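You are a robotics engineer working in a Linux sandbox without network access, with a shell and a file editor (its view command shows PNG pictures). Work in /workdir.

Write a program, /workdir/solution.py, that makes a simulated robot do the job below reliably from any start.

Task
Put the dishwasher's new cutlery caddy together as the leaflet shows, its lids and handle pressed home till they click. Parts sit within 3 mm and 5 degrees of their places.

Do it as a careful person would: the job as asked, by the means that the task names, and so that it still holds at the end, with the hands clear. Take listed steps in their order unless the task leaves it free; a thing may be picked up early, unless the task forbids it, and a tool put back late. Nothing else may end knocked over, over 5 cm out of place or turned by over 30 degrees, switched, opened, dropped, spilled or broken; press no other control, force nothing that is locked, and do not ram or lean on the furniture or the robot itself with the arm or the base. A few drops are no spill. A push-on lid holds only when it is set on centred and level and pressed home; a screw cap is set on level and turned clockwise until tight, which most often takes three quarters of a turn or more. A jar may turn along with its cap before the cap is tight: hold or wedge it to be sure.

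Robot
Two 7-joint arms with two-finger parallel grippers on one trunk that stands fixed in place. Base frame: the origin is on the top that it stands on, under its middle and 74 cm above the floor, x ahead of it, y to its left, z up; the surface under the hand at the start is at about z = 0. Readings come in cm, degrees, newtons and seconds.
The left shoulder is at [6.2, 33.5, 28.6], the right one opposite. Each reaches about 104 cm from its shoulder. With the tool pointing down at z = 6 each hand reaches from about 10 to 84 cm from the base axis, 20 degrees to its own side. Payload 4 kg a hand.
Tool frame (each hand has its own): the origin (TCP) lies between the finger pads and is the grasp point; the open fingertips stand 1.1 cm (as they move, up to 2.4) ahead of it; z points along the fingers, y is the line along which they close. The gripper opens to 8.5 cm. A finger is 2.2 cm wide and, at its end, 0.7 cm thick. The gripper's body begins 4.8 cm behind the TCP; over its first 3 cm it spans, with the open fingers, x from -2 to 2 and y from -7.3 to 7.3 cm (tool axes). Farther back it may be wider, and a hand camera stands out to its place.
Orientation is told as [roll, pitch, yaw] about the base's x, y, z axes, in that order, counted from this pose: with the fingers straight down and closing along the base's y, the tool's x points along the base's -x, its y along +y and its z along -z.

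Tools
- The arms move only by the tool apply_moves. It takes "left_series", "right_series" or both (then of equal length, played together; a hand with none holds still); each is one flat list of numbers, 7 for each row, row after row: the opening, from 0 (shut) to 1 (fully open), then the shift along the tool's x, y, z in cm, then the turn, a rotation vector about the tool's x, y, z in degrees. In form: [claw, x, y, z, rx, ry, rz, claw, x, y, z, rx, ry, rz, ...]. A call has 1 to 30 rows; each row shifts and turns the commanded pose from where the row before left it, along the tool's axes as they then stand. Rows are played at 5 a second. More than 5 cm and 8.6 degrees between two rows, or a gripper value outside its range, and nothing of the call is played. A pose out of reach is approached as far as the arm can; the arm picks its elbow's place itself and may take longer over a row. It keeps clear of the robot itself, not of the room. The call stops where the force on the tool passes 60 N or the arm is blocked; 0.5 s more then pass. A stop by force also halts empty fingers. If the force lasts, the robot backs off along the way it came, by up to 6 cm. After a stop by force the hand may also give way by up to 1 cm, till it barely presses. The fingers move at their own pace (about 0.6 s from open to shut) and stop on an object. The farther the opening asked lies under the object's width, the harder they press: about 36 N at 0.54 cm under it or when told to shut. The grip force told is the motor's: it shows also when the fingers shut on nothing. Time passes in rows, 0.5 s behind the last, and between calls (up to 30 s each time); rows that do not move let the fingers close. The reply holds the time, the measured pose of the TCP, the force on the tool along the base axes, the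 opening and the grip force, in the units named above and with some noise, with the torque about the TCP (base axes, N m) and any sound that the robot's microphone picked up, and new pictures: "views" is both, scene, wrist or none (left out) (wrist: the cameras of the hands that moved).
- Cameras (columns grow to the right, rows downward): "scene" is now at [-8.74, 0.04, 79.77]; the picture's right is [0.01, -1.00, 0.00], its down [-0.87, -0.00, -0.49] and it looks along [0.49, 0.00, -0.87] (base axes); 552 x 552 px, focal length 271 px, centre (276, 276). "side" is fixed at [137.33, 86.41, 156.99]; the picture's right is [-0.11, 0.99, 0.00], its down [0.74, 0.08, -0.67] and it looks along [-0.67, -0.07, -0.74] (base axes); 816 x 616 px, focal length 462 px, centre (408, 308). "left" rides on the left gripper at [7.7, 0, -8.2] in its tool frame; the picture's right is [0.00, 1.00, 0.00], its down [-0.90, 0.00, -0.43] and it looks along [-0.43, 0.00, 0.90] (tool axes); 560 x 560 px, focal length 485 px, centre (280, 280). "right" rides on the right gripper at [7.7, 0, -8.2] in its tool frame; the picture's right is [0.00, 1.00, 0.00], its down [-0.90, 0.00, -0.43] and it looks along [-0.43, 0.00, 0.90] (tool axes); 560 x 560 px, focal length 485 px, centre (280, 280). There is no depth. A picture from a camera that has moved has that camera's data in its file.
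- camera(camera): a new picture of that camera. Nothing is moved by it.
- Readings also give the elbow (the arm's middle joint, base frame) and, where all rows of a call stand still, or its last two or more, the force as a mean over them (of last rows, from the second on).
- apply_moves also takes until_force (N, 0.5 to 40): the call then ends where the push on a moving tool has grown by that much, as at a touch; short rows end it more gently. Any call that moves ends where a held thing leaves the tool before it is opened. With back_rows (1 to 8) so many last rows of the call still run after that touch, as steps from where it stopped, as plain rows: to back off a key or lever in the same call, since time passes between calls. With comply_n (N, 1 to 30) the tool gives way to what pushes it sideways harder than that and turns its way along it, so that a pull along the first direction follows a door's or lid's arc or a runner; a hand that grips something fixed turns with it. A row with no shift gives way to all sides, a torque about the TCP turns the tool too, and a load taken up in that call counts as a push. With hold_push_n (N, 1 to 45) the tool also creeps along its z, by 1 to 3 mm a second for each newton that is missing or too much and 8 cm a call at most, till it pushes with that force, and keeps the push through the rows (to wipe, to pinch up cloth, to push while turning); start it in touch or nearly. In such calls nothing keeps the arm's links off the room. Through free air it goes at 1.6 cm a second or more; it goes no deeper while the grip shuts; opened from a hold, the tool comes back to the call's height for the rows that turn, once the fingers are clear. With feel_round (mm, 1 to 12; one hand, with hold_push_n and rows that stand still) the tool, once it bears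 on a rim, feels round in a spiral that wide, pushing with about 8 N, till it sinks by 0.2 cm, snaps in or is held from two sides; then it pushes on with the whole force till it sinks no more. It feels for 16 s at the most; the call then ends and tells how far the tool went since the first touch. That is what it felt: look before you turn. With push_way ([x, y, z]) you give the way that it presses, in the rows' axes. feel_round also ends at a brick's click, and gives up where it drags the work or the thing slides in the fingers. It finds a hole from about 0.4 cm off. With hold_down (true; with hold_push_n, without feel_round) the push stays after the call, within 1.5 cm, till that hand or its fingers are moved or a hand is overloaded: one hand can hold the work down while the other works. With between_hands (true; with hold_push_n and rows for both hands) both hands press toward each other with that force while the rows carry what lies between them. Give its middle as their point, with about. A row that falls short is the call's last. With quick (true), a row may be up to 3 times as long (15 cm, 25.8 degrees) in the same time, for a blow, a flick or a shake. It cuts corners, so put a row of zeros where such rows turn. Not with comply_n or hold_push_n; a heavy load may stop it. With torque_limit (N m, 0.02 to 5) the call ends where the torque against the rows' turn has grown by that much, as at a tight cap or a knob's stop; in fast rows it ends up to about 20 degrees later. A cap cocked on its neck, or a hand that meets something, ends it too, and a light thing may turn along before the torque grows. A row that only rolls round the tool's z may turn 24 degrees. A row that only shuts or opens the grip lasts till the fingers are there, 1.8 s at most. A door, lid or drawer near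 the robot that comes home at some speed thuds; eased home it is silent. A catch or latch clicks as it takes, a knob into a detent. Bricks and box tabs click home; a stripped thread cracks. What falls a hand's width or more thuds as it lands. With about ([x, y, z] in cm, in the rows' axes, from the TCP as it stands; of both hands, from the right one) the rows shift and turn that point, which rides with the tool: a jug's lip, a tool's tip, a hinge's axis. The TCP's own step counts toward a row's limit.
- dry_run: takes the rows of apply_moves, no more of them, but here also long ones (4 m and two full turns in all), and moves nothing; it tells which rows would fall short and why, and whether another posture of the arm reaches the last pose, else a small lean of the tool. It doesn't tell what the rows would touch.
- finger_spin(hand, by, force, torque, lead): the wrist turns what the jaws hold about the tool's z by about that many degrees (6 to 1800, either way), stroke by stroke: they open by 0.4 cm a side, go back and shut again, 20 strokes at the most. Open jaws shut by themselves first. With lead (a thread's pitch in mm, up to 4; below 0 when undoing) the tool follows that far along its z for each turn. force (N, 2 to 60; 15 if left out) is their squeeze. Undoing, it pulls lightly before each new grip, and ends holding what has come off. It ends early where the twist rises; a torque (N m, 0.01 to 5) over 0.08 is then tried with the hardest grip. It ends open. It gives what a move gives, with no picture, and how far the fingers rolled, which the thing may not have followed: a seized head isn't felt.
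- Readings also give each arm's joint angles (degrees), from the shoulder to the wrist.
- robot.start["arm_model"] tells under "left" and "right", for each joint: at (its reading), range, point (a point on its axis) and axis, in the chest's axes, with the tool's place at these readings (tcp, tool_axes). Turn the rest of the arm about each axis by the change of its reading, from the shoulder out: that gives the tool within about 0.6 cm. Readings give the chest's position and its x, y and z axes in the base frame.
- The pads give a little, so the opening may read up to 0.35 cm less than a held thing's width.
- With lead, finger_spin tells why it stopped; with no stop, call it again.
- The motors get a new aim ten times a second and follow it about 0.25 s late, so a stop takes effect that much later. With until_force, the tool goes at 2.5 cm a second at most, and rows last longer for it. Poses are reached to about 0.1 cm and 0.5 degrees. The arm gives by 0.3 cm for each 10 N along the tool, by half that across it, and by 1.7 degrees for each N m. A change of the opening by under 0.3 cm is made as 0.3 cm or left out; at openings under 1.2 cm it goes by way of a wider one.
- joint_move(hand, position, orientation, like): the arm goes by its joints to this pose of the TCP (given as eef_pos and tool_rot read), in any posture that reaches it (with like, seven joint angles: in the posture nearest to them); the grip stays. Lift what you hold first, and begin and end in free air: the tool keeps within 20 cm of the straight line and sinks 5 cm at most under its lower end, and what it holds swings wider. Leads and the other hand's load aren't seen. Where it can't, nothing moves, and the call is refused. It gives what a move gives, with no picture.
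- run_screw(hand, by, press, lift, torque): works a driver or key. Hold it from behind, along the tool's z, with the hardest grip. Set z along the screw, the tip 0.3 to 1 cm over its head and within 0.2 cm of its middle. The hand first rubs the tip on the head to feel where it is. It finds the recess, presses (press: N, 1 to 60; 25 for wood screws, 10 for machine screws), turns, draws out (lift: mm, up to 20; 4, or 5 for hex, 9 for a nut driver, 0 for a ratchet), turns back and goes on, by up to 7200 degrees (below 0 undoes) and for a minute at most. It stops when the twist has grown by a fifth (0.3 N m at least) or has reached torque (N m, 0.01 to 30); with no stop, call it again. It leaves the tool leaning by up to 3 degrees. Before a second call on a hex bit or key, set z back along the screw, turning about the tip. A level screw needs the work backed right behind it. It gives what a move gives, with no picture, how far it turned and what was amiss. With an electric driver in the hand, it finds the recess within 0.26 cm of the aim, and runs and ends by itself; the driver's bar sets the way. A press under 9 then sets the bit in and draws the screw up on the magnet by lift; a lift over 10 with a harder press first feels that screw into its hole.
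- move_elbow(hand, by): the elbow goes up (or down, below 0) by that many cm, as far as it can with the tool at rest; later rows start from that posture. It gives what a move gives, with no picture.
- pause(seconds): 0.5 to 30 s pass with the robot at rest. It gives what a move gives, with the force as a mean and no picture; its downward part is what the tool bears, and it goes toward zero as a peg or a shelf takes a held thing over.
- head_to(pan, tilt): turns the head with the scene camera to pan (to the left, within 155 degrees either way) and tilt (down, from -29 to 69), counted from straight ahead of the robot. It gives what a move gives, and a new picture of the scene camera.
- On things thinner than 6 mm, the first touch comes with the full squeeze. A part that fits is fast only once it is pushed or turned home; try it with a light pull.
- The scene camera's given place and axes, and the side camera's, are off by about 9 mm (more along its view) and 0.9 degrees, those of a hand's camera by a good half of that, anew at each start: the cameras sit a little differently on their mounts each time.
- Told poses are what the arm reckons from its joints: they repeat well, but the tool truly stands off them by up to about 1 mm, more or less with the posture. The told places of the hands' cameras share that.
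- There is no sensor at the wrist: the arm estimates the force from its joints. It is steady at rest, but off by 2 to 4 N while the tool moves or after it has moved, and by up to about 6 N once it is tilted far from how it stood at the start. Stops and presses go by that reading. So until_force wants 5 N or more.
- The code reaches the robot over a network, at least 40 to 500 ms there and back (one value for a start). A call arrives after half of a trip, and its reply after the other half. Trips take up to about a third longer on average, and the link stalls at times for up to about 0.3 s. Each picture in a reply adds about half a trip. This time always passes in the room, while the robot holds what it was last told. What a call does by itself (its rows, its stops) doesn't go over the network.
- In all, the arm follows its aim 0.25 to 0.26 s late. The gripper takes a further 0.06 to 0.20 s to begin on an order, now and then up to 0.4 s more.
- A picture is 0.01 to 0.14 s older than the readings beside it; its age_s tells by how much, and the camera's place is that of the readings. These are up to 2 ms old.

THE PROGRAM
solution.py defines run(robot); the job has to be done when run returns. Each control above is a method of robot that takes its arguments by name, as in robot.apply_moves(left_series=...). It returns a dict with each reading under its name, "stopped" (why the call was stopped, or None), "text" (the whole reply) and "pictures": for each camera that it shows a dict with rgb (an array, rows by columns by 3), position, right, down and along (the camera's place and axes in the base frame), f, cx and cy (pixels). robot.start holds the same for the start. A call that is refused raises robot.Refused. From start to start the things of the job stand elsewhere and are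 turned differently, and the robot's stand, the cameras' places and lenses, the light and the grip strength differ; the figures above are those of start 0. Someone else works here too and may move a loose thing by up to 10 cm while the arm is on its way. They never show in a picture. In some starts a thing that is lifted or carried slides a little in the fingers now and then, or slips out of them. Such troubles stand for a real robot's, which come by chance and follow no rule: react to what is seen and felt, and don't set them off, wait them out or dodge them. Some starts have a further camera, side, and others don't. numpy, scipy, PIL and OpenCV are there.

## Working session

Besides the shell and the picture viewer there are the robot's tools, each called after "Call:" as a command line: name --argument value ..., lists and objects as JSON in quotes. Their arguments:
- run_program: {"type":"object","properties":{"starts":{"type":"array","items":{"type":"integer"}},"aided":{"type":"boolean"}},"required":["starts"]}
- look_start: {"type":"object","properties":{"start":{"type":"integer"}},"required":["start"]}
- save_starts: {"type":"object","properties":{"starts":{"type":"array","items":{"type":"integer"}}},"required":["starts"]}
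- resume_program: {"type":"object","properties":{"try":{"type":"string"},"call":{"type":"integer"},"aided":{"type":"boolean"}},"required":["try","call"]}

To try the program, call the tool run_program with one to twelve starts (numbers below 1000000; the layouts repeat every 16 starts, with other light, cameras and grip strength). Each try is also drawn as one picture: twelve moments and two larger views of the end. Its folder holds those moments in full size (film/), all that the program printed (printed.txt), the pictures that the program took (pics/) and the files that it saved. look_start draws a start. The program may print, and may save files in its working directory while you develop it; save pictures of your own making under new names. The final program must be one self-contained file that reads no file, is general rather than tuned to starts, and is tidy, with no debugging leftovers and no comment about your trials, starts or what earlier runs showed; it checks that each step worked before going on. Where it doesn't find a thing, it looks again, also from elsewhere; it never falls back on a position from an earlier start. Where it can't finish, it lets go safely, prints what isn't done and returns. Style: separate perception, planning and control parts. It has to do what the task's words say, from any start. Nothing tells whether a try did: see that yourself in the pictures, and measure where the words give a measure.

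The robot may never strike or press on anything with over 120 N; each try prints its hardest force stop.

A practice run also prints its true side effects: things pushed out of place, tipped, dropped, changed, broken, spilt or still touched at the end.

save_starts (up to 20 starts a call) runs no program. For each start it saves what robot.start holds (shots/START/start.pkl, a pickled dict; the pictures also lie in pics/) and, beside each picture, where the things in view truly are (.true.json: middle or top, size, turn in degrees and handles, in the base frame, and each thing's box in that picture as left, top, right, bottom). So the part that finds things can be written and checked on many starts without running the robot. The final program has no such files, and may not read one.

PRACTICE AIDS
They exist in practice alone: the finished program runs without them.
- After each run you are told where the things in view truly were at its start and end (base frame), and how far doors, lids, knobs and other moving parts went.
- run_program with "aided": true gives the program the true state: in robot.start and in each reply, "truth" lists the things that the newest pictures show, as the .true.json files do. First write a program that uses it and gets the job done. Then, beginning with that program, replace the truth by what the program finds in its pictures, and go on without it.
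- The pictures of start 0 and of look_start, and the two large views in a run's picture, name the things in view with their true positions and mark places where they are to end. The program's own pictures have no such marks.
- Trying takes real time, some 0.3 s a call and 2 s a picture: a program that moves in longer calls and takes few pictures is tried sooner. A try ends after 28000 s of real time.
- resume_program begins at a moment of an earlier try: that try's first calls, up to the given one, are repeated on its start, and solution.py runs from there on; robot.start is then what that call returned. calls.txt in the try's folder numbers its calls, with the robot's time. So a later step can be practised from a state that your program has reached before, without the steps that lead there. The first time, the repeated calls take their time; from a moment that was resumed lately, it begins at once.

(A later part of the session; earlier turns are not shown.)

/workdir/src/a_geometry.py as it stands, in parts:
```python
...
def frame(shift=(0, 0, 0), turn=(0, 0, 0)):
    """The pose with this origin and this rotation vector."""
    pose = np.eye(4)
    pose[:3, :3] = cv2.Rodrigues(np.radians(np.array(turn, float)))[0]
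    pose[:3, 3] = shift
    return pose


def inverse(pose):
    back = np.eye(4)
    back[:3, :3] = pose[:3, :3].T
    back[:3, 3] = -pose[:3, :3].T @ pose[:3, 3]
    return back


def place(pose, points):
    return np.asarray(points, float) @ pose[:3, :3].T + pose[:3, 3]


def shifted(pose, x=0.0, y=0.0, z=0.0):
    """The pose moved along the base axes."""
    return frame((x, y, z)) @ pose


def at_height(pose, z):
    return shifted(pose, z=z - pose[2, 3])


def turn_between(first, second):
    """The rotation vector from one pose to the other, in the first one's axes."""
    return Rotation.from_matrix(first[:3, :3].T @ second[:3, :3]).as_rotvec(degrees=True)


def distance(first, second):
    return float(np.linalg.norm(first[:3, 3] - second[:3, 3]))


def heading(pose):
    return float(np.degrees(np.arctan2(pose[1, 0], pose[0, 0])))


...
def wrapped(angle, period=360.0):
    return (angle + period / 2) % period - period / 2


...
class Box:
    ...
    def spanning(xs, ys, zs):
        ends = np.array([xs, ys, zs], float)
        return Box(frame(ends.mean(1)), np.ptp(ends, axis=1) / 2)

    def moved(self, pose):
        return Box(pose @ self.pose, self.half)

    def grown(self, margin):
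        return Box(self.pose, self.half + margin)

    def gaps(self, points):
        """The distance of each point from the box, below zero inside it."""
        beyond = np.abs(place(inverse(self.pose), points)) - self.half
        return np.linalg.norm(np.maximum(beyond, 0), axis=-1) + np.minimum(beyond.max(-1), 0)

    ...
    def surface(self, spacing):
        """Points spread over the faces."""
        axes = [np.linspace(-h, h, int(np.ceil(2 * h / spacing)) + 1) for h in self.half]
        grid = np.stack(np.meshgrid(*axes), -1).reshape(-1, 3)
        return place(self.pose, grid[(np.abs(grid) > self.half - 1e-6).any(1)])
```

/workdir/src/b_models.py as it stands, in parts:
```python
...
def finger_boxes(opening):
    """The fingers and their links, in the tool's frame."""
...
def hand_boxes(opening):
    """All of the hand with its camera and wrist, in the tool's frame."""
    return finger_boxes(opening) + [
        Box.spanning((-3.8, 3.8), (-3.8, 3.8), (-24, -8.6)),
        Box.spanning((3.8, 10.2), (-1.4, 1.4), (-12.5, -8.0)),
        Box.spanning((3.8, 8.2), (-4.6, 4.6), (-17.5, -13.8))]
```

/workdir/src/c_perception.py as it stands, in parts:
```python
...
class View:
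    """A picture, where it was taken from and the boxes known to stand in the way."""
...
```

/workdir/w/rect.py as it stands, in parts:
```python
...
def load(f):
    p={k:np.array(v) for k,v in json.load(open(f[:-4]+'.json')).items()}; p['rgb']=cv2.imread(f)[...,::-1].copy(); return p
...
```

View /workdir/w/a.png

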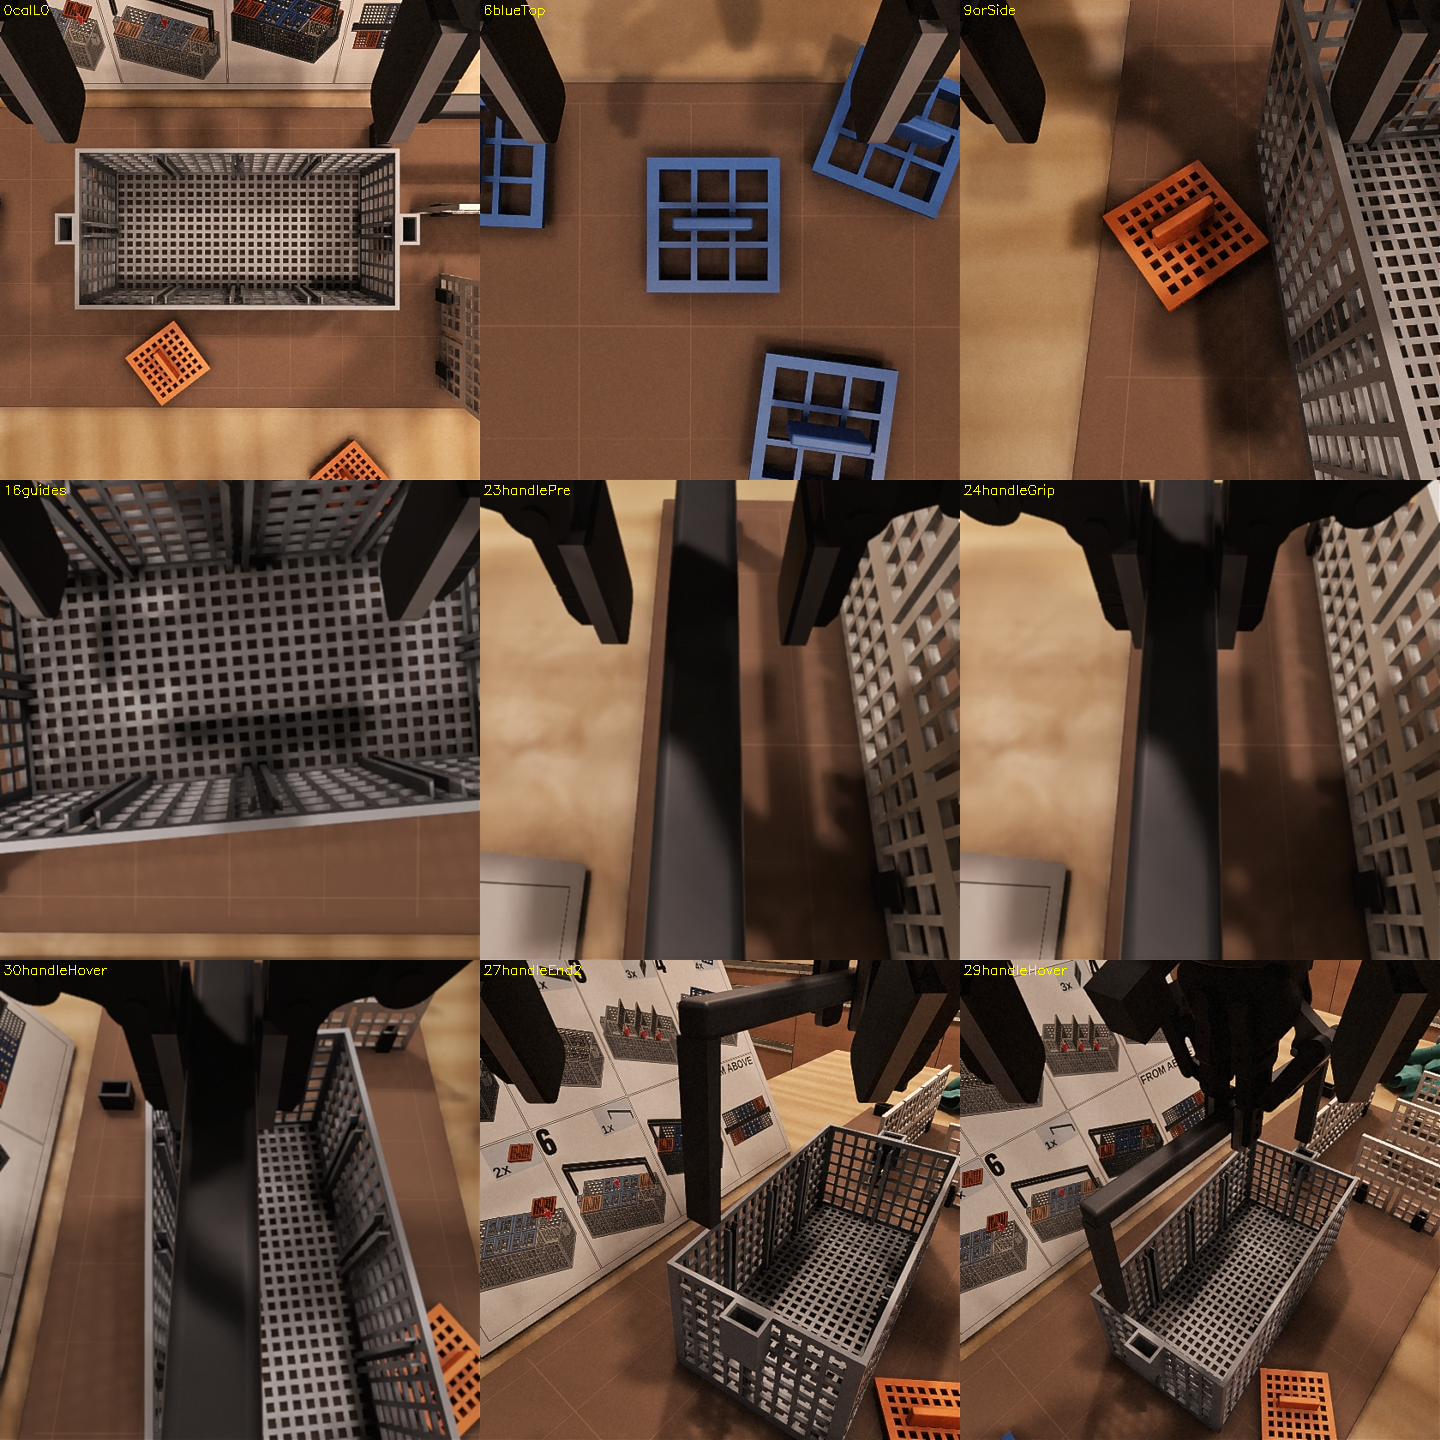

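View /workdir/w/b.png

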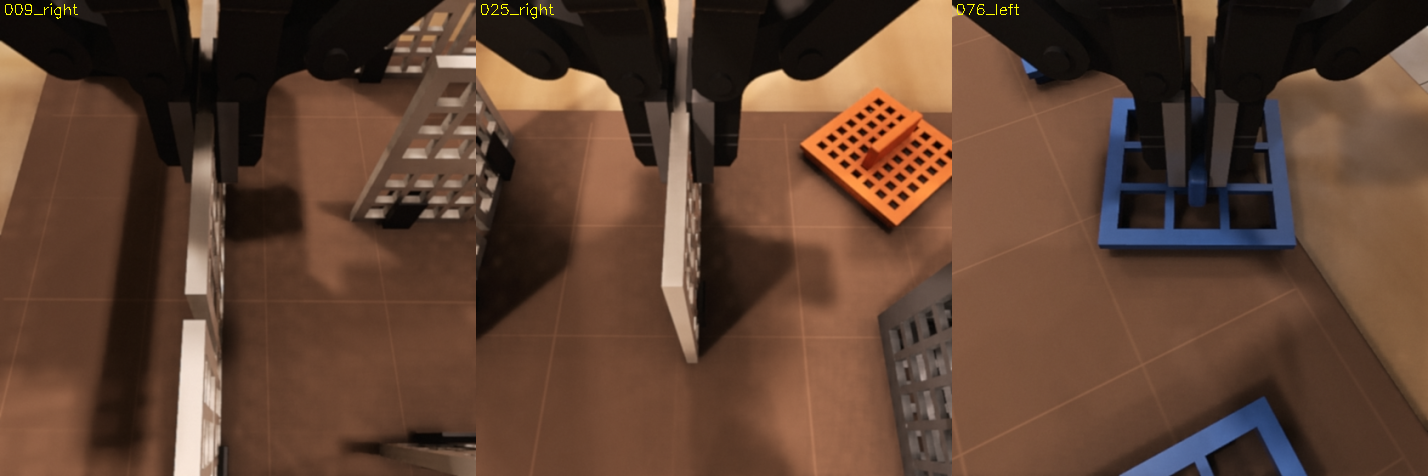

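```bash
cd /workdir; cat runs/008_start1/solution.py | tail -40; cat runs/008_start1/printed.txt | head -100
```

```text
            s.take(r)
            if r['stopped'] and 'left the tool' in r['stopped']: raise Slip(r['stopped'])
            if r['stopped']: break
        return r
    def go(s,*Ts,g=None,step=4,**kw):
        if g is not None: s.g=g
        r=s.play(s.rows(Ts,step),**kw)
        if not r['stopped'] and np.linalg.norm(s.p-Ts[-1][:3,3])>1: raise Short(str(s.extra()))
        return r
    def settle(s,T,**kw):
        return s.go(T,**kw)
    def grip(s,g,**kw):
        s.g=g; return s.play([[g,0,0,0,0,0,0]],**kw)
    def reach(s,*Ts):
        r=s.r.dry_run(**{s.n+'_series':[float(x) for row in s.rows(Ts,100,170) for x in row]}); return s.n+' hand would fall short' not in r
    def extra(s):
        return {k:v for k,v in s.last.items() if not k.startswith(('left_','right_','chest','head','t','pict','stopped')) and 'joints allow' not in k}
    def show(s,tag=''):
        r=s.last;h=s.n
        print('   ',tag,r['t'],r[h+'_eef_pos'],r[h+'_tool_rot'],'F',r[h+'_force'],r[h+'_opening'],r[h+'_gripper_force'],(r['stopped'] or '')[:60],s.extra())
def run(robot):
    L=Arm(robot,'left'); R=Arm(robot,'right')
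    L.go(tool([40,35,32],0))
    T=tool([36,0,20],-179)
    R.go(tool([40,-10,28],-90),T)
    def st(tag):
        e=np.r_[(R.p-T[:3,3])*10,Rot.from_matrix(R.T[:3,:3]@T[:3,:3].T).as_rotvec(degrees=True)]
        print(tag,R.last['t'],np.round(e,1).tolist(),R.last['right_joint angles'],R.last['right_force'])
    st('arrive')
    for i in range(4): R.play([[1,0,0,0,0,0,0]]); st('still')
    R.play([[1,0,0,0,0,0,0]]*15); st('still15')
    R.take(robot.pause(seconds=5)); st('pause')
    for i in range(8): R.play([[1,0.03,0,0,0,0,0]]); st('x+.3')
    for i in range(4): R.play([[1,-0.03,0,0,0,0,0]]); st('x-.3')
    for i in range(6): R.play([[1,0,0.03,0,0,0,0]]); st('y+.3')
    for i in range(5): R.play([[1,0,0,0,0,0.15,0]]); st('ry+.15')
    for i in range(8): R.play([[1,0,0,.25,0,0,0]]*4); st('down1')
    R.play([[1,0,0,-2,0,0,0]]*4); st('up')
    for i in range(4): R.play([[1,0,0,.25,0,0,0]]*4,until_force=8); st('downF')
    for i in range(3): R.play([[1,0,0,0,0,0,0]]*4,comply_n=10); st('comply')
arrive 8.1 [-0.3, 0.7, -0.2, -0.3, -0.1, -0.1] [42.0, 25.1, -8.3, 95.3, 4.4, 60.0, -50.9] [0.1, -0.9, -0.9]
still 9.4 [-0.2, 0.5, 0.3, -0.3, -0.1, 0.1] [41.9, 25.1, -8.4, 95.4, 4.4, 60.0, -50.6] [-0.1, -0.6, -0.8]
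still 10.6 [-0.2, 0.5, 0.2, -0.3, -0.1, 0.1] [41.9, 25.1, -8.4, 95.4, 4.4, 60.0, -50.6] [0.0, -0.6, -0.9]
still 11.8 [-0.2, 0.5, 0.2, -0.3, -0.1, 0.1] [41.9, 25.1, -8.4, 95.4, 4.4, 60.0, -50.6] [0.0, -0.6, -0.9]
still 13.0 [-0.2, 0.5, 0.2, -0.3, -0.1, 0.1] [41.9, 25.1, -8.4, 95.4, 4.4, 60.0, -50.6] [0.0, -0.7, -1.0]
still15 17.0 [-0.2, 0.5, 0.2, -0.3, -0.1, 0.1] [41.9, 25.1, -8.4, 95.4, 4.4, 60.0, -50.6] [-0.1, -0.6, -0.9]
pause 23.0 [-0.2, 0.5, 0.2, -0.3, -0.1, 0.1] [41.9, 25.1, -8.4, 95.4, 4.4, 60.0, -50.6] [0.0, -0.7, -0.8]
x+.3 24.1 [-0.2, 0.5, 0.2, -0.3, -0.1, 0.1] [41.9, 25.1, -8.4, 95.4, 4.4, 60.0, -50.6] [0.1, -0.7, -0.9]
x+.3 25.3 [1.0, 0.3, 0.3, -0.3, -0.1, 0.1] [41.8, 25.1, -8.4, 95.3, 4.4, 60.0, -50.5] [0.1, -0.7, -1.0]
x+.3 26.7 [0.9, 0.3, 0.3, -0.3, -0.1, 0.1] [41.8, 25.1, -8.4, 95.3, 4.4, 60.0, -50.5] [0.2, -0.7, -1.0]
x+.3 27.9 [0.9, 0.3, 0.3, -0.3, -0.1, 0.1] [41.8, 25.1, -8.4, 95.3, 4.4, 60.0, -50.5] [0.2, -0.6, -1.0]
x+.3 29.1 [1.9, 0.2, 0.2, -0.3, -0.1, 0.1] [41.8, 25.2, -8.4, 95.2, 4.4, 60.0, -50.4] [-0.4, 0.1, -1.1]
x+.3 30.4 [1.9, 0.2, 0.1, -0.3, -0.1, 0.1] [41.8, 25.2, -8.4, 95.2, 4.4, 60.0, -50.4] [-0.4, 0.1, -1.0]
x+.3 31.6 [1.9, 0.3, 0.1, -0.3, -0.1, 0.1] [41.8, 25.2, -8.4, 95.2, 4.4, 60.0, -50.4] [-0.4, 0.1, -1.1]
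x+.3 32.9 [1.9, 0.3, 0.1, -0.3, -0.1, 0.1] [41.8, 25.2, -8.4, 95.2, 4.4, 60.0, -50.4] [-0.4, 0.1, -1.1]
x-.3 34.1 [1.9, 0.3, 0.1, -0.3, -0.1, 0.1] [41.8, 25.2, -8.4, 95.2, 4.4, 60.0, -50.4] [-0.5, 0.1, -1.0]
x-.3 35.3 [1.9, 0.3, 0.1, -0.3, -0.1, 0.1] [41.8, 25.2, -8.4, 95.2, 4.4, 60.0, -50.4] [-0.5, 0.0, -1.0]
x-.3 36.6 [1.9, 0.3, 0.1, -0.3, -0.1, 0.1] [41.8, 25.2, -8.4, 95.2, 4.4, 60.0, -50.4] [-0.5, 0.0, -1.0]
x-.3 37.8 [1.0, 0.5, -0.1, -0.3, -0.1, 0.1] [41.9, 25.1, -8.4, 95.3, 4.4, 60.0, -50.5] [0.2, 0.2, -1.3]
y+.3 39.1 [1.1, 0.4, 0.0, -0.3, -0.1, 0.1] [41.8, 25.1, -8.4, 95.3, 4.4, 60.0, -50.5] [0.1, 0.1, -1.3]
y+.3 40.3 [1.1, 0.4, 0.0, -0.3, -0.1, 0.1] [41.8, 25.1, -8.4, 95.3, 4.4, 60.0, -50.5] [0.2, 0.1, -1.3]
y+.3 41.6 [0.9, -0.6, 0.1, -0.3, -0.1, 0.1] [41.7, 25.0, -8.4, 95.5, 4.4, 59.9, -50.4] [0.0, -0.5, -1.0]
y+.3 42.8 [0.9, -0.6, 0.0, -0.3, -0.1, 0.1] [41.8, 25.1, -8.4, 95.5, 4.4, 59.9, -50.4] [0.0, -0.5, -1.0]
y+.3 44.1 [0.9, -0.6, 0.0, -0.3, -0.1, 0.1] [41.8, 25.1, -8.4, 95.5, 4.4, 59.9, -50.4] [0.0, -0.6, -1.0]
y+.3 45.3 [1.8, -1.8, 0.0, -0.3, -0.1, 0.1] [41.6, 25.0, -8.3, 95.5, 4.4, 59.9, -50.2] [-1.0, -0.6, -1.1]
ry+.15 46.5 [1.8, -1.7, 0.0, -0.3, -0.1, 0.1] [41.6, 25.0, -8.3, 95.5, 4.4, 59.9, -50.2] [-1.0, -0.6, -1.1]
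ry+.15 47.9 [1.7, -1.7, 0.0, -0.3, -0.1, 0.1] [41.6, 25.0, -8.3, 95.5, 4.4, 59.9, -50.2] [-1.0, -0.6, -1.1]
ry+.15 49.1 [1.9, -1.5, 0.0, 0.1, -0.5, 0.1] [41.6, 24.7, -8.3, 96.1, 4.4, 59.1, -50.3] [0.1, 0.2, -0.7]
ry+.15 50.3 [1.8, -1.6, -0.4, 0.1, -0.5, 0.1] [41.6, 24.8, -8.3, 96.0, 4.4, 59.2, -50.3] [0.0, 0.0, -1.1]
ry+.15 51.6 [1.0, -1.9, -0.3, 0.0, -0.8, 0.1] [41.9, 24.6, -8.2, 96.4, 4.7, 58.9, -50.8] [-0.6, -0.6, -0.5]
down1 53.4 [1.6, -1.4, -9.8, 0.0, -0.8, 0.1] [41.9, 25.3, -8.2, 97.1, 4.8, 57.4, -50.8] [0.5, 0.1, -1.8]
down1 55.2 [1.8, -1.4, -19.9, 0.0, -0.8, 0.1] [42.0, 26.1, -8.1, 98.0, 5.0, 55.7, -51.0] [-0.2, 0.2, 0.2]
down1 57.0 [1.6, -1.4, -30.4, 0.0, -0.7, 0.1] [42.1, 26.9, -8.0, 98.9, 5.1, 54.0, -51.1] [-1.7, 0.1, -1.3]
down1 58.8 [1.6, -1.8, -39.7, 0.0, -0.7, 0.1] [42.2, 27.6, -7.8, 99.8, 5.3, 52.4, -51.3] [0.2, -0.1, 0.6]
down1 60.6 [1.6, -1.8, -50.4, 0.0, -0.7, 0.1] [42.3, 28.6, -7.7, 100.5, 5.5, 50.8, -51.4] [-0.2, -0.5, -1.5]
down1 62.5 [2.3, -1.1, -59.9, 0.0, -0.7, 0.1] [42.4, 29.5, -7.6, 101.1, 5.7, 49.3, -51.6] [-0.5, 0.3, -0.1]
down1 64.3 [2.0, -2.0, -70.6, 0.0, -0.7, 0.1] [42.5, 30.4, -7.4, 101.9, 5.8, 47.6, -51.7] [-1.4, -1.2, -0.8]
down1 66.1 [2.8, -1.3, -79.7, 0.0, -0.8, 0.1] [42.6, 31.4, -7.2, 102.5, 6.0, 46.1, -51.8] [-0.5, -0.9, -0.7]
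up 67.9 [1.3, -1.2, 0.1, 0.1, -0.8, 0.1] [42.0, 24.5, -8.1, 96.2, 4.6, 58.9, -50.6] [1.8, 0.2, -1.0]
downF 69.8 [1.4, -1.5, -10.1, 0.0, -0.8, 0.1] [42.1, 25.3, -8.0, 97.2, 4.7, 57.3, -50.7] [0.0, 1.0, -1.6]
downF 71.7 [1.3, -1.6, -20.0, 0.0, -0.7, 0.1] [42.2, 26.1, -7.9, 98.1, 4.9, 55.6, -50.9] [0.1, -0.6, -0.2]
downF 73.5 [1.3, -1.4, -30.3, 0.0, -0.7, 0.1] [42.3, 26.9, -7.7, 98.9, 5.0, 54.0, -51.0] [-0.2, 0.2, -0.6]
downF 75.3 [1.6, -1.4, -40.6, 0.0, -0.7, 0.1] [42.4, 27.7, -7.6, 99.8, 5.2, 52.3, -51.2] [-0.9, -0.1, 0.0]
comply 77.2 [1.7, -1.3, -40.3, 0.0, -0.8, 0.1] [42.4, 27.7, -7.6, 99.8, 5.2, 52.4, -51.2] [-0.9, -0.1, -0.1]
comply 79.1 [1.7, -1.3, -40.3, 0.0, -0.8, 0.1] [42.4, 27.7, -7.6, 99.8, 5.2, 52.4, -51.2] [-0.8, -0.1, -0.1]
comply 81.0 [1.7, -1.3, -40.3, 0.0, -0.8, 0.1] [42.4, 27.7, -7.6, 99.8, 5.2, 52.4, -51.2] [-0.9, -0.1, 0.0]
```

```bash
cd /workdir; cat > w/l1.py <<'E'
import json,numpy as np,pickle
for s in range(16):
    T={}
    for c in ('scene','side'):
        try: th=json.load(open(f'shots/{s}/pics/000_{c}.true.json'))['things']
        except: continue
        for t in th: T[(t['name'],tuple(t['centre']))]=t
    st=pickle.load(open(f'shots/{s}/start.pkl','rb'))
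    sh=[t for t in T.values() if 'shell' in t['name']][0]; lf=[t for t in T.values() if 'leaflet' in t['name']][0]
    out=[]
    for t in T.values():
        if 'lid' in t['name']:
            c=np.array(t['centre'][:2]); 
            for nm,S in (('L',(6.2,33.5)),('R',(6.2,-33.5))):
                d=c-S; r=np.hypot(*d)
                if r<27: out.append(f"{t['name'][0]}{nm} {c} r={r:.0f} tab-rad={((t['yaw']+90-np.degrees(np.arctan2(d[1],d[0])))+90)%180-90:.0f} tilt{t['tilt']}")
    print(s,sh['centre'],sh['yaw'],'leaf',lf['centre'],st['chest position'],st['left_eef_pos'],st['right_eef_pos']); [print('     ',o) for o in out]
print(json.dumps(st['arm_model']['left']))
E
python3 w/l1.py
```

```text
0 [36.0, 0.0, 5.6] -90.0 leaf [59.5, 0.0, 13.3] [0.01, -0.01, 28.57] [34.07, 15.98, 37.12] [44.05, -13.12, 29.96]
      bL [31.2 39. ] r=26 tab-rad=-38 tilt0
      bL [22.2 38.3] r=17 tab-rad=-20 tilt0
1 [36.0, 0.0, 5.6] -90.0 leaf [59.4, 1.0, 13.3] [-0.01, 0.0, 28.58] [42.71, 17.16, 31.37] [43.21, -15.71, 31.06]
      bL [32.  34.5] r=26 tab-rad=-2 tilt0
      bL [21.9 37.3] r=16 tab-rad=74 tilt0
      oR [ 12.  -10.9] r=23 tab-rad=-34 tilt0
2 [36.0, 5.0, 5.6] -90.0 leaf [60.4, 6.2, 13.3] [-0.01, 0.0, 28.59] [39.46, 23.63, 34.24] [44.61, -11.16, 31.39]
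      bL [33.  30.3] r=27 tab-rad=30 tilt0
      bL [16.8 42.6] r=14 tab-rad=-33 tilt9
3 [36.0, -10.0, 5.6] -90.0 leaf [59.5, -10.0, 13.3] [0.0, 0.01, 28.59] [45.26, 8.25, 33.12] [37.81, -26.18, 34.49]
      bL [17.1 30.7] r=11 tab-rad=-81 tilt9
      oR [ 17.6 -22.4] r=16 tab-rad=-18 tilt10
4 [31.0, 0.0, 5.6] -90.0 leaf [54.5, 0.0, 13.3] [-0.01, -0.0, 28.57] [42.18, 18.14, 29.44] [43.32, -15.21, 30.6]
      bL [27.7 40.5] r=23 tab-rad=-84 tilt0
      bL [15.8 41.8] r=13 tab-rad=81 tilt10
      oR [  8.1 -17. ] r=17 tab-rad=21 tilt0
5 [36.0, 5.0, 5.6] -90.0 leaf [59.5, 5.0, 13.3] [0.02, -0.01, 28.57] [40.85, 21.08, 35.01] [44.03, -13.38, 27.62]
      bL [26.1 46.4] r=24 tab-rad=79 tilt13
      oR [ 13.1 -11.2] r=23 tab-rad=-52 tilt0
6 [36.0, -10.0, 5.6] -90.0 leaf [60.2, -12.4, 13.3] [-0.0, -0.01, 28.57] [45.78, 4.3, 36.71] [36.8, -27.61, 34.15]
      bL [22.7 31.8] r=17 tab-rad=51 tilt11
      oR [ 19.8 -19.8] r=19 tab-rad=13 tilt0
7 [36.0, 5.0, 5.6] -90.0 leaf [59.5, 5.0, 13.3] [-0.01, 0.0, 28.58] [47.72, 26.02, 32.44] [43.6, -14.59, 33.92]
      bL [32.  39.5] r=26 tab-rad=-13 tilt0
      bL [21.9 44.8] r=19 tab-rad=14 tilt0
8 [36.0, 0.0, 5.6] -90.0 leaf [60.1, 8.1, 13.3] [-0.01, 0.01, 28.57] [42.67, 17.08, 33.31] [50.27, -20.69, 29.05]
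      bL [31.8 38.6] r=26 tab-rad=1 tilt0
      bL [20.1 36.4] r=14 tab-rad=84 tilt0
9 [36.0, 0.0, 5.6] -90.0 leaf [60.0, -1.3, 13.3] [-0.01, -0.01, 28.56] [41.98, 18.76, 28.81] [35.25, -13.21, 37.65]
      bL [32.  34.5] r=26 tab-rad=-2 tilt0
      bL [18.6 38. ] r=13 tab-rad=-28 tilt15
      oR [ 13.5 -12.2] r=23 tab-rad=32 tilt0
10 [36.0, -10.0, 5.6] -90.0 leaf [60.3, -9.7, 13.3] [-0.0, -0.0, 28.59] [54.24, 3.5, 30.86] [45.1, -30.33, 31.92]
      bL [32.2 30.4] r=26 tab-rad=77 tilt0
      bL [23.1 31.8] r=17 tab-rad=27 tilt12
      oR [ 16.4 -14.9] r=21 tab-rad=32 tilt9
11 [36.0, -10.0, 5.6] -90.0 leaf [59.5, -10.0, 13.3] [0.0, 0.01, 28.59] [45.48, 7.06, 38.34] [39.3, -24.04, 36.57]
      bL [31.3 28.2] r=26 tab-rad=86 tilt0
      bL [17.5 30.4] r=12 tab-rad=-58 tilt8
      oR [ 25.2 -22.5] r=22 tab-rad=-50 tilt0
12 [36.0, 0.0, 5.6] -90.0 leaf [59.5, 0.0, 13.3] [0.01, -0.0, 28.58] [42.96, 16.4, 30.85] [41.76, -19.32, 35.98]
      bL [19.1 37.7] r=14 tab-rad=-8 tilt0
      oR [ 14.5 -18.1] r=17 tab-rad=-55 tilt0
13 [36.0, -10.0, 5.6] -90.0 leaf [59.5, -10.0, 13.3] [-0.02, 0.02, 28.58] [45.37, 7.46, 34.3] [45.33, -29.99, 29.6]
      bL [30.6 31.5] r=24 tab-rad=82 tilt14
      bL [18.2 30. ] r=12 tab-rad=-1 tilt9
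      oR [ 12.9 -22. ] r=13 tab-rad=8 tilt0
14 [36.0, 5.0, 5.6] -90.0 leaf [60.5, -0.9, 13.3] [0.0, 0.01, 28.58] [38.2, 25.67, 35.31] [35.62, -11.96, 37.18]
      bL [32.  36.5] r=26 tab-rad=33 tilt0
      bL [20.5 44. ] r=18 tab-rad=-85 tilt0
15 [36.0, 0.0, 5.6] -90.0 leaf [59.9, -1.3, 13.3] [0.01, 0.01, 28.57] [41.97, 18.78, 33.49] [48.43, -24.72, 31.23]
      bL [29.8 36.7] r=24 tab-rad=1 tilt0
      bL [16.8 41.8] r=13 tab-rad=-7 tilt10
      oR [ 14.1 -14.2] r=21 tab-rad=-50 tilt0
{"at": [-2.39, 12.79, -30.04, 88.7, 6.42, 80.26, 151.97], "range": [[-175.0, 175.0], [-126.0, 126.0], [-175.0, 175.0], [2.0, 145.0], [-175.0, 175.0], [-117.0, 117.0], [-175.0, 175.0]], "point": [[6.0, 33.0, -12.83], [5.98, 33.54, 0.0], [10.6, 34.37, 20.52], [14.97, 34.0, 41.11], [32.79, 23.75, 37.65], [41.99, 18.81, 35.85], [41.98, 18.79, 19.11]], "axis": [[0.0, 0.0, -1.0], [-0.0417, 0.9991, 0.0], [0.2211, 0.0092, 0.9752], [0.4518, 0.8852, -0.1108], [0.8691, -0.4647, -0.1693], [0.4715, 0.8819, -0.0006], [-0.0004, -0.0004, -1.0]], "slides": [false, false, false, false, false, false, false], "tcp": [41.97, 18.78, 4.9], "tool_axes": [[-1.0, 0.0017, 0.0004], [0.0017, 1.0, -0.0004], [-0.0004, -0.0004, -1.0]]}
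```

```bash
cd /workdir
cat > src/f_control.py <<'E'


# ----------------------------------------------------------------------------------------------
# Control
# ----------------------------------------------------------------------------------------------

class Dropped(Trouble):
    """The held part has left the fingers."""


class Hand:
    """One arm. It keeps track of the commanded pose and turns poses into rows."""

    AIM_STEP = 0.1      # the arm follows its aim in steps of this size

    def __init__(self, robot, side):
        self.robot, self.side = robot, side
        self.shoulder = np.add(robot.start["chest position"], robot.start["arm_model"][side]["point"][1])
        self.mount = np.eye(4)
        self.claw = 1.0
        self.clicks = 0
        self._read(robot.start)
        self.aim = self.pose

    def _read(self, reply):
        self.pose = frame(reply[self.side + "_eef_pos"])
        turn = Rotation.from_euler("xyz", reply[self.side + "_tool_rot"], degrees=True)
        self.pose[:3, :3] = turn.as_matrix() @ np.diag([-1.0, 1.0, -1.0])
        self.opening = reply[self.side + "_opening"]
        self.force = np.array(reply[self.side + "_force"])

    def _rows(self, poses, step, turn_step=8.0):
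        """The rows that lead from the commanded pose through these poses."""
        rows, here = [], self.aim
        for pose in poses:
            shift, turn = pose[:3, 3] - here[:3, 3], turn_between(here, pose)
            count = int(max(1, np.ceil(np.linalg.norm(shift) / step), np.ceil(np.linalg.norm(turn) / turn_step)))
            for _ in range(count):
                rows.append([*(shift @ here[:3, :3] / count), *(turn / count)])
                here = here @ frame(rows[-1][:3], rows[-1][3:])
        return rows

    def _series(self, rows):
        return {self.side + "_series": [float(value) for row in rows for value in (self.claw, *row)]}

    def _play(self, rows, picture=False, **options):
        """Plays rows until they end or are stopped, and returns the last reply."""
        while True:
            batch, rows = rows[:30], rows[30:]
            views = "wrist" if picture and not rows else "none"
            reply = self.robot.apply_moves(views=views, **self._series(batch), **options)
            self._read(reply)
            self.clicks += "click" in str(reply.get("sound", ""))
            for row in batch:
                self.aim = self.aim @ frame(row[:3], row[3:])
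            astray = distance(self.aim, self.pose) > 0.3 or np.linalg.norm(turn_between(self.aim, self.pose)) > 1.2
            if reply["stopped"] or astray and not rows:
                self.aim = self.pose
            if reply["stopped"] and "left the tool" in reply["stopped"]:
                raise Dropped("the part slipped out of the fingers")
            if reply["stopped"] or not rows:
                return reply

    def move(self, poses, step=4.0, look=False):
        """Goes through the poses in free air and comes to rest. With look, returns the view from there."""
        reply = self._play(self._rows(poses + poses[-1:] * 2, step), picture=look)
        if reply["stopped"] or distance(self.pose, poses[-1]) > 1.0:
            raise Trouble(f"the {self.side} arm did not get to its goal ({reply['stopped'] or 'out of reach'})")
        return self._view(reply["pictures"][self.side]) if look else None

    def look(self):
        return self.move([self.aim], look=True)

    def _view(self, picture):
        axes = np.column_stack([picture["right"], picture["down"], picture["along"]])
        position = self.pose[:3, 3] + axes @ CAMERA_IN_TOOL[:3, :3].T @ CAMERA_IN_TOOL[:3, 3]
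        fingers = [box.grown(0.15).moved(self.pose) for box in finger_boxes(self.opening)]
        return View({**picture, "position": position}, self.mount, fingers)

    def settle(self, goal, point=(0, 0, 0)):
        """Goes to the goal and corrects sideways until a point that rides with the tool is nearest to its place."""
        self.move([goal], step=1.0)
        for _ in range(3):
            steps = np.round((place(goal, point) - place(self.pose, point))[:2] / self.AIM_STEP / 1.1)
            if not steps.any():
                break
            self.move([shifted(self.aim, *(steps * self.AIM_STEP))])

    def lower(self, depth, force=6.0, step=0.5):
        """Goes straight down by at most this much, and tells whether something pushed back that hard."""
        return bool(self._play(self._rows([shifted(self.aim, z=-depth)], step), until_force=force)["stopped"])

    def lift(self, height, step=1.5):
        self.move([shifted(self.aim, z=height)], step)

    def set_opening(self, opening):
        self.claw = opening / 8.5
        self._play(self._rows([self.aim], 1.0))

    def reaches(self, poses):
        rows = self._rows(poses, 100.0, 170.0)
        return self.side + " hand would fall short" not in self.robot.dry_run(**self._series(rows))
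E
cat > src/e_planning.py <<'E'


# ----------------------------------------------------------------------------------------------
# Planning
# ----------------------------------------------------------------------------------------------

class Trouble(Exception):
    """A step did not go as planned."""


FINGERS_DOWN = frame(turn=(180, 0, 0))
HALF_TURN = frame(turn=(0, 0, 180))
WRIST_IN_TOOL = (0, 0, -31.0)


def pointing_down(position, bearing, lean=0.0):
    """The tool pose with the camera's side toward a bearing and the fingers leaning toward that side."""
    return frame(position, (0, 0, bearing)) @ FINGERS_DOWN @ frame(turn=(0, lean, 0))


def aimed_at(tool, point, range_):
    """The tool pose, turned like the given one, whose camera has the point in the middle of its picture."""
    return shifted(tool, *(point - place(tool @ CAMERA_IN_TOOL, (0, 0, range_))))


def wrist_turn(shoulder, tool):
    """How far the last joint stands from the middle of its range."""
    reach = place(tool, WRIST_IN_TOOL) - shoulder
    return wrapped(heading(tool) - np.degrees(np.arctan2(reach[1], reach[0])))


def within_reach(shoulder, tool):
    reach = place(tool, WRIST_IN_TOOL) - shoulder
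    return (25.5 < np.linalg.norm(reach) < 71 and np.linalg.norm(reach[:2]) > 12 and reach[0] > -5
            and abs(wrist_turn(shoulder, tool)) < 150)


def between(shoulder, start, goal):
    """Poses on the straight way to the goal that turn the wrist the way its range allows."""
    ways = [place(tool, WRIST_IN_TOOL) - shoulder for tool in (start, goal)]
    swing = np.degrees(np.arctan2(ways[1][1], ways[1][0]) - np.arctan2(ways[0][1], ways[0][0]))
    spin = swing + wrist_turn(shoulder, goal) - wrist_turn(shoulder, start)
    rest = turn_between(start, frame(turn=(0, 0, -spin)) @ goal)
    count = int(max(1, np.ceil(distance(start, goal) / 3.9), np.ceil((abs(spin) + np.linalg.norm(rest)) / 7.9)))
    poses = []
    for share in np.arange(1, count + 1) / count:
        pose = frame(turn=(0, 0, share * spin)) @ start @ frame(turn=share * rest)
        pose[:3, 3] = start[:3, 3] + share * (goal[:3, 3] - start[:3, 3])
        poses.append(pose)
    return poses


def clearance(poses, boxes, obstacles):
    """The least gap between the obstacles and some boxes that ride with the tool through these poses."""
    body = np.vstack([box.surface(1.0) for box in boxes])
    points = np.vstack([place(pose, body) for pose in poses])
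    points = points[points[:, 2] < 32]
    return min([float(box.gaps(points).min()) for box in obstacles if len(points)] + [10.0])


def route(shoulder, start, goal, boxes, obstacles):
    """Up, across and down, at the lowest height that leaves room under the hand and its load."""
    for height in np.arange(max(start[2, 3], goal[2, 3]), 50, 3.0):
        across = between(shoulder, at_height(start, height), at_height(goal, height))
        if clearance([at_height(start, height)] + across, boxes, obstacles) > 3.0:
            return [at_height(start, height)] + across + [goal]
    raise Trouble("there is no free way for the hand")
E
cat > w/z_dev.py <<'E'


# ================= development only =================
import pickle as _pickle, time as _time
np.set_printoptions(precision=2, suppress=True, linewidth=200)
def vec(T): return np.r_[T[:3,3],Rotation.from_matrix(T[:3,:3]).as_rotvec(degrees=True)]
def fmt(v,n=2): return '['+' '.join(f'{x:.{n}f}' for x in np.ravel(v))+']'
class Recorder:
    def __init__(s, robot):
        s._r=robot; s.start=robot.start; s.Refused=robot.Refused; s.log=[]; s.n=0; s.last=robot.start; s._keep('start',{},robot.start); s.truth=robot.start.get('truth')
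        s.seen={}
    def _keep(s,name,kw,r):
        q=dict(r); q['pictures']={c:{k:v for k,v in p.items() if k!='rgb'} for c,p in (r.get('pictures') or {}).items()}
        s.log.append((name,kw,q))
    def __getattr__(s,name):
        f=getattr(s._r,name)
        def call(**kw):
            s.n+=1
            try: r=f(**kw)
            except s.Refused as e:
                s.log.append((name,kw,{'refused':str(e)})); print('   !! refused',s.n,name,e); raise
            s._keep(name,kw,r); s.last=r
            if r.get('truth'): s.truth=r['truth']
            extra={k:v for k,v in r.items() if not k.startswith(('left_','right_','chest','head','pict','stopped')) and k not in('t','text','truth') and 'joints allow' not in k}
            if name!='dry_run' and (extra or (r.get('stopped') and 'as much as was asked' not in r['stopped'])): print('   !!',s.n,r.get('t'),r.get('stopped'),extra)
            return r
        return call
    def save(s): _pickle.dump(s.log,open('log.pkl','wb'))
REC=None
def true_of(name,p):
    c=[t for t in (REC.truth or []) if name.split()[0] in t['name'] and name.split()[-1] in t['name']]
    return min(c,key=lambda t:np.linalg.norm(np.array(t['centre'][:2])-p[:2])) if c else None
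def show(h,tag,name=None):
    s=f'   #{REC.n} t={REC.last.get("t")} {tag} {h.side[0]} {fmt(h.pose[:3,3])} rot{REC.last.get(h.side+"_tool_rot")} F{fmt(h.force,1)} o={h.opening}'
    t=name and true_of(name,h.pose[:3,3])
    if t: s+=f' | true {t["centre"]} yaw {t["yaw"]} tilt {t["tilt"]} rel {fmt(place(inverse(h.pose),t["centre"]))}'
    print(s)
if 'run' in globals(): _run=run
def run(robot):
    global REC
    REC=Recorder(robot); t0=_time.time()
    try: (experiment if 'experiment' in globals() else _run)(REC)
    finally: REC.save(); print('calls',REC.n,'real',round(_time.time()-t0),'cpu',round(_time.process_time()))
E
cat > build.sh <<'E'
#!/bin/sh
# build.sh final | dev | exp FILE
cd /workdir
case $1 in
 final) cat src/*.py > solution.py;;
 dev) cat src/*.py w/z_dev.py w/z_trace.py > solution.py;;
 exp) cat src/*.py w/z_dev.py $2 > solution.py;;
esac
python3 -m py_compile solution.py && wc -l solution.py
E
chmod +x build.sh
cat > w/e1.py <<'E'
SURVEY=[('left',(27,36),150),('left',(30,10),20),('right',(30,-10),-20),('right',(27,-38),-150)]
def experiment(robot):
    H={s:Hand(robot,s) for s in ('left','right')}
    def go(h,T,look=False): return h.move(route(h.shoulder,h.aim,T,hand_boxes(8.5),[Box.spanning((0,48),(-70,70),(-1,15)),Box.spanning((48,80),(-70,70),(-1,27))]),look=look)
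    def park(h):
        s=np.sign(h.shoulder[1]); go(h,pointing_down(h.shoulder*[1,1,0]+[28,22*s,34],-60*s))
    park(H['right'])
    for side in ('left','right'):
        h=H[side]; s=1 if side=='left' else -1
        for c,b in (((27,38*s),-100*s),((28,10*s),-30*s),((28,-14*s),-90*s)):
            go(h,aimed_at(pointing_down((0,0,0),b,25.5),np.array([*c,0]),46),True); show(h,'survey'); print(robot.last[side+'_joint angles'],wrist_turn(h.shoulder,h.pose))
        park(h)
    robot.camera(camera='scene')
E
./build.sh exp w/e1.py
```

```text
670 solution.py
```

Call:
run_program --starts '[3,4]' --aided true

```text
start 3: the program ran to its end; ended at 36 s after 10 calls; force stops 0; side effects: none; picture: runs/009_start3/film.png
truly, at the start (base frame, cm): long divider middle [37.8, -38.0, 5.3], turned -90.0 degrees; cross divider middle [26.5, -38.8, 5.3], turned -90.0 degrees; cross divider middle [26.5, -29.3, 5.3], turned -90.0 degrees; cross divider middle [26.5, -47.8, 5.3], turned -90.0 degrees; blue grid lid middle [32.7, 27.1, 2.0], turned -17.0 degrees; blue grid lid middle [17.1, 30.7, 1.6], turned -5.0 degrees; blue grid lid middle [42.3, 28.8, 2.0], turned 29.0 degrees; blue grid lid middle [35.4, 15.2, 2.0], turned -175.0 degrees; orange grid lid middle [20.7, -4.8, 2.0], turned 143.0 degrees; orange grid lid middle [17.6, -22.4, 1.7], turned 116.0 degrees; caddy handle middle [45.0, -36.0, 5.9], turned -90.0 degrees; caddy leaflet middle [59.5, -10.0, 13.3], turned -90.0 degrees; cutlery caddy shell middle [36.0, -10.0, 5.6], turned -90.0 degrees; brown parts board middle [33.5, -10.0, 1.5], turned -90.0 degrees
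truly, at the end (base frame, cm): long divider middle [37.8, -38.0, 5.3], turned -90.0 degrees; cross divider middle [26.5, -38.8, 5.3], turned -90.0 degrees; cross divider middle [26.5, -29.3, 5.3], turned -90.0 degrees; cross divider middle [26.5, -47.8, 5.3], turned -90.0 degrees; blue grid lid middle [32.7, 27.1, 2.0], turned -17.0 degrees; blue grid lid middle [17.1, 30.7, 1.6], turned -5.0 degrees; blue grid lid middle [42.3, 28.8, 2.0], turned 29.0 degrees; blue grid lid middle [35.4, 15.2, 2.0], turned -175.0 degrees; orange grid lid middle [20.7, -4.8, 2.0], turned 143.0 degrees; orange grid lid middle [17.6, -22.4, 1.7], turned 116.0 degrees; caddy handle middle [45.0, -36.0, 5.9], turned -90.0 degrees; teal t-shirt middle [31.1, -66.7, 3.2], its own corners (two of the hem, then the upper outer ends) [[31.5, -74.6, 0.1], [30.7, -67.4, 0.1], [40.9, -61.8, 0.1], [23.4, -72.2, 0.1]], the middle of its top edge [33.3, -58.3, 0.5], 21% lying open
   #2 t=8.9 survey l [27.58 41.37 35.25] rot[0.2, 25.6, 79.8] F[3.1 0.3 0.1] o=8.52
[-28.6, 2.0, 14.0, 101.8, -15.5, 97.0, 143.8] -141.54867375166964
   #3 t=12.4 survey l [25.04 11.70 35.33] rot[0.0, 25.3, 149.8] F[2.6 -0.6 0.9] o=8.52
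[-47.7, -48.5, -34.2, 118.1, -44.0, 86.0, 45.7] 33.74518209508241
   #4 t=15.6 survey l [28.00 -10.59 35.33] rot[0.2, 25.6, 90.3] F[1.7 -0.9 0.3] o=8.52
[-72.1, -32.0, -88.1, 92.0, -56.9, 83.0, 76.2] -35.1372056284315
   #6 t=24.1 survey r [27.55 -41.40 35.35] rot[-0.1, 25.6, -80.0] F[0.8 -3.4 1.5] o=8.52
[69.7, -36.0, 72.0, 102.9, 8.6, 93.5, 97.6] 142.98214410133414
   #7 t=27.6 survey r [24.96 -11.75 35.24] rot[-0.2, 25.6, -150.2] F[1.0 -1.1 1.0] o=8.52
[-14.7, -33.0, -35.5, 118.5, -25.2, 64.7, 15.5] -34.1997814469145
   #8 t=30.9 survey r [28.01 10.59 35.19] rot[-0.1, 25.6, -90.1] F[-2.1 -1.3 0.6] o=8.52
[6.6, 18.6, -63.1, 92.3, 7.3, 55.4, 22.0] 35.715565820843096
   !! 10 None None {'taken': ''}
calls 10 real 31 cpu 1

start 4: the program ran to its end; ended at 35 s after 10 calls; force stops 0; side effects: none; picture: runs/009_start4/film.png
truly, at the start (base frame, cm): long divider middle [32.8, -28.0, 5.3], turned -90.0 degrees; cross divider middle [21.5, -28.8, 5.3], turned -90.0 degrees; cross divider middle [21.5, -19.3, 5.3], turned -90.0 degrees; cross divider middle [21.5, -37.8, 5.3], turned -90.0 degrees; blue grid lid middle [27.7, 40.5, 2.0], turned -156.0 degrees; blue grid lid middle [15.8, 41.8, 1.7], turned -148.0 degrees; blue grid lid middle [35.4, 31.9, 2.0], turned 7.0 degrees; blue grid lid middle [36.0, 24.0, 2.0], turned -90.0 degrees; orange grid lid middle [17.4, 5.4, 2.0], turned -88.0 degrees; orange grid lid middle [8.1, -17.0, 1.2], turned 14.0 degrees; caddy handle middle [40.0, -26.0, 5.9], turned -90.0 degrees; caddy leaflet middle [54.5, 0.0, 13.3], turned -90.0 degrees; cutlery caddy shell middle [31.0, 0.0, 5.6], turned -90.0 degrees; brown parts board middle [28.5, 0.0, 1.5], turned -90.0 degrees
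truly, at the end (base frame, cm): long divider middle [32.8, -28.0, 5.3], turned -90.0 degrees; cross divider middle [21.5, -28.8, 5.3], turned -90.0 degrees; cross divider middle [21.5, -19.3, 5.3], turned -90.0 degrees; cross divider middle [21.5, -37.8, 5.3], turned -90.0 degrees; blue grid lid middle [27.7, 40.5, 2.0], turned -156.0 degrees; blue grid lid middle [15.8, 41.8, 1.7], turned -148.0 degrees; blue grid lid middle [35.4, 31.9, 2.0], turned 7.0 degrees; blue grid lid middle [36.0, 24.0, 2.0], turned -90.0 degrees; orange grid lid middle [17.4, 5.4, 2.0], turned -88.0 degrees; orange grid lid middle [8.1, -17.0, 1.2], turned 14.0 degrees; caddy handle middle [40.0, -26.0, 5.9], turned -90.0 degrees; teal t-shirt middle [26.1, -56.7, 3.2], its own corners (two of the hem, then the upper outer ends) [[26.5, -64.6, 0.1], [25.7, -57.4, 0.1], [35.9, -51.8, 0.1], [18.4, -62.2, 0.1]], the middle of its top edge [28.3, -48.3, 0.5], 21% lying open
   #2 t=9.0 survey l [27.54 41.37 35.24] rot[0.1, 25.6, 80.1] F[3.1 0.2 -2.0] o=8.52
[-38.2, 2.1, 4.2, 101.7, -15.5, 96.9, 143.4] -141.21858912781806
   #3 t=12.2 survey l [25.00 11.68 35.24] rot[0.1, 25.5, 150.0] F[3.3 1.3 -0.5] o=8.52
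[-50.1, -50.0, -33.3, 118.4, -45.2, 88.1, 47.8] 33.71076255255787
   #4 t=15.2 survey l [28.01 -10.61 35.32] rot[0.0, 25.6, 90.2] F[3.1 0.4 -2.0] o=8.52
[-72.0, -34.3, -85.2, 92.0, -59.1, 85.3, 77.7] -35.34394922668207
   #6 t=23.4 survey r [27.54 -41.44 35.31] rot[0.0, 25.3, -79.9] F[4.4 -2.0 -0.6] o=8.52
[-47.1, 2.2, -5.0, 101.4, -15.2, 96.6, 143.0] 141.2993851069653
   #7 t=27.3 survey r [25.01 -11.80 35.21] rot[-0.1, 25.4, -149.8] F[1.6 0.3 0.1] o=8.52
[-47.2, -48.4, -34.0, 118.5, -43.9, 85.5, 45.7] -32.922131305816265
   #8 t=30.3 survey r [27.91 10.47 35.22] rot[-0.1, 25.5, -89.7] F[2.9 0.6 0.9] o=8.52
[-71.9, -31.5, -88.7, 92.2, -56.3, 82.3, 76.4] 36.07288243334085
   !! 10 None None {'taken': ''}
calls 10 real 31 cpu 1
```

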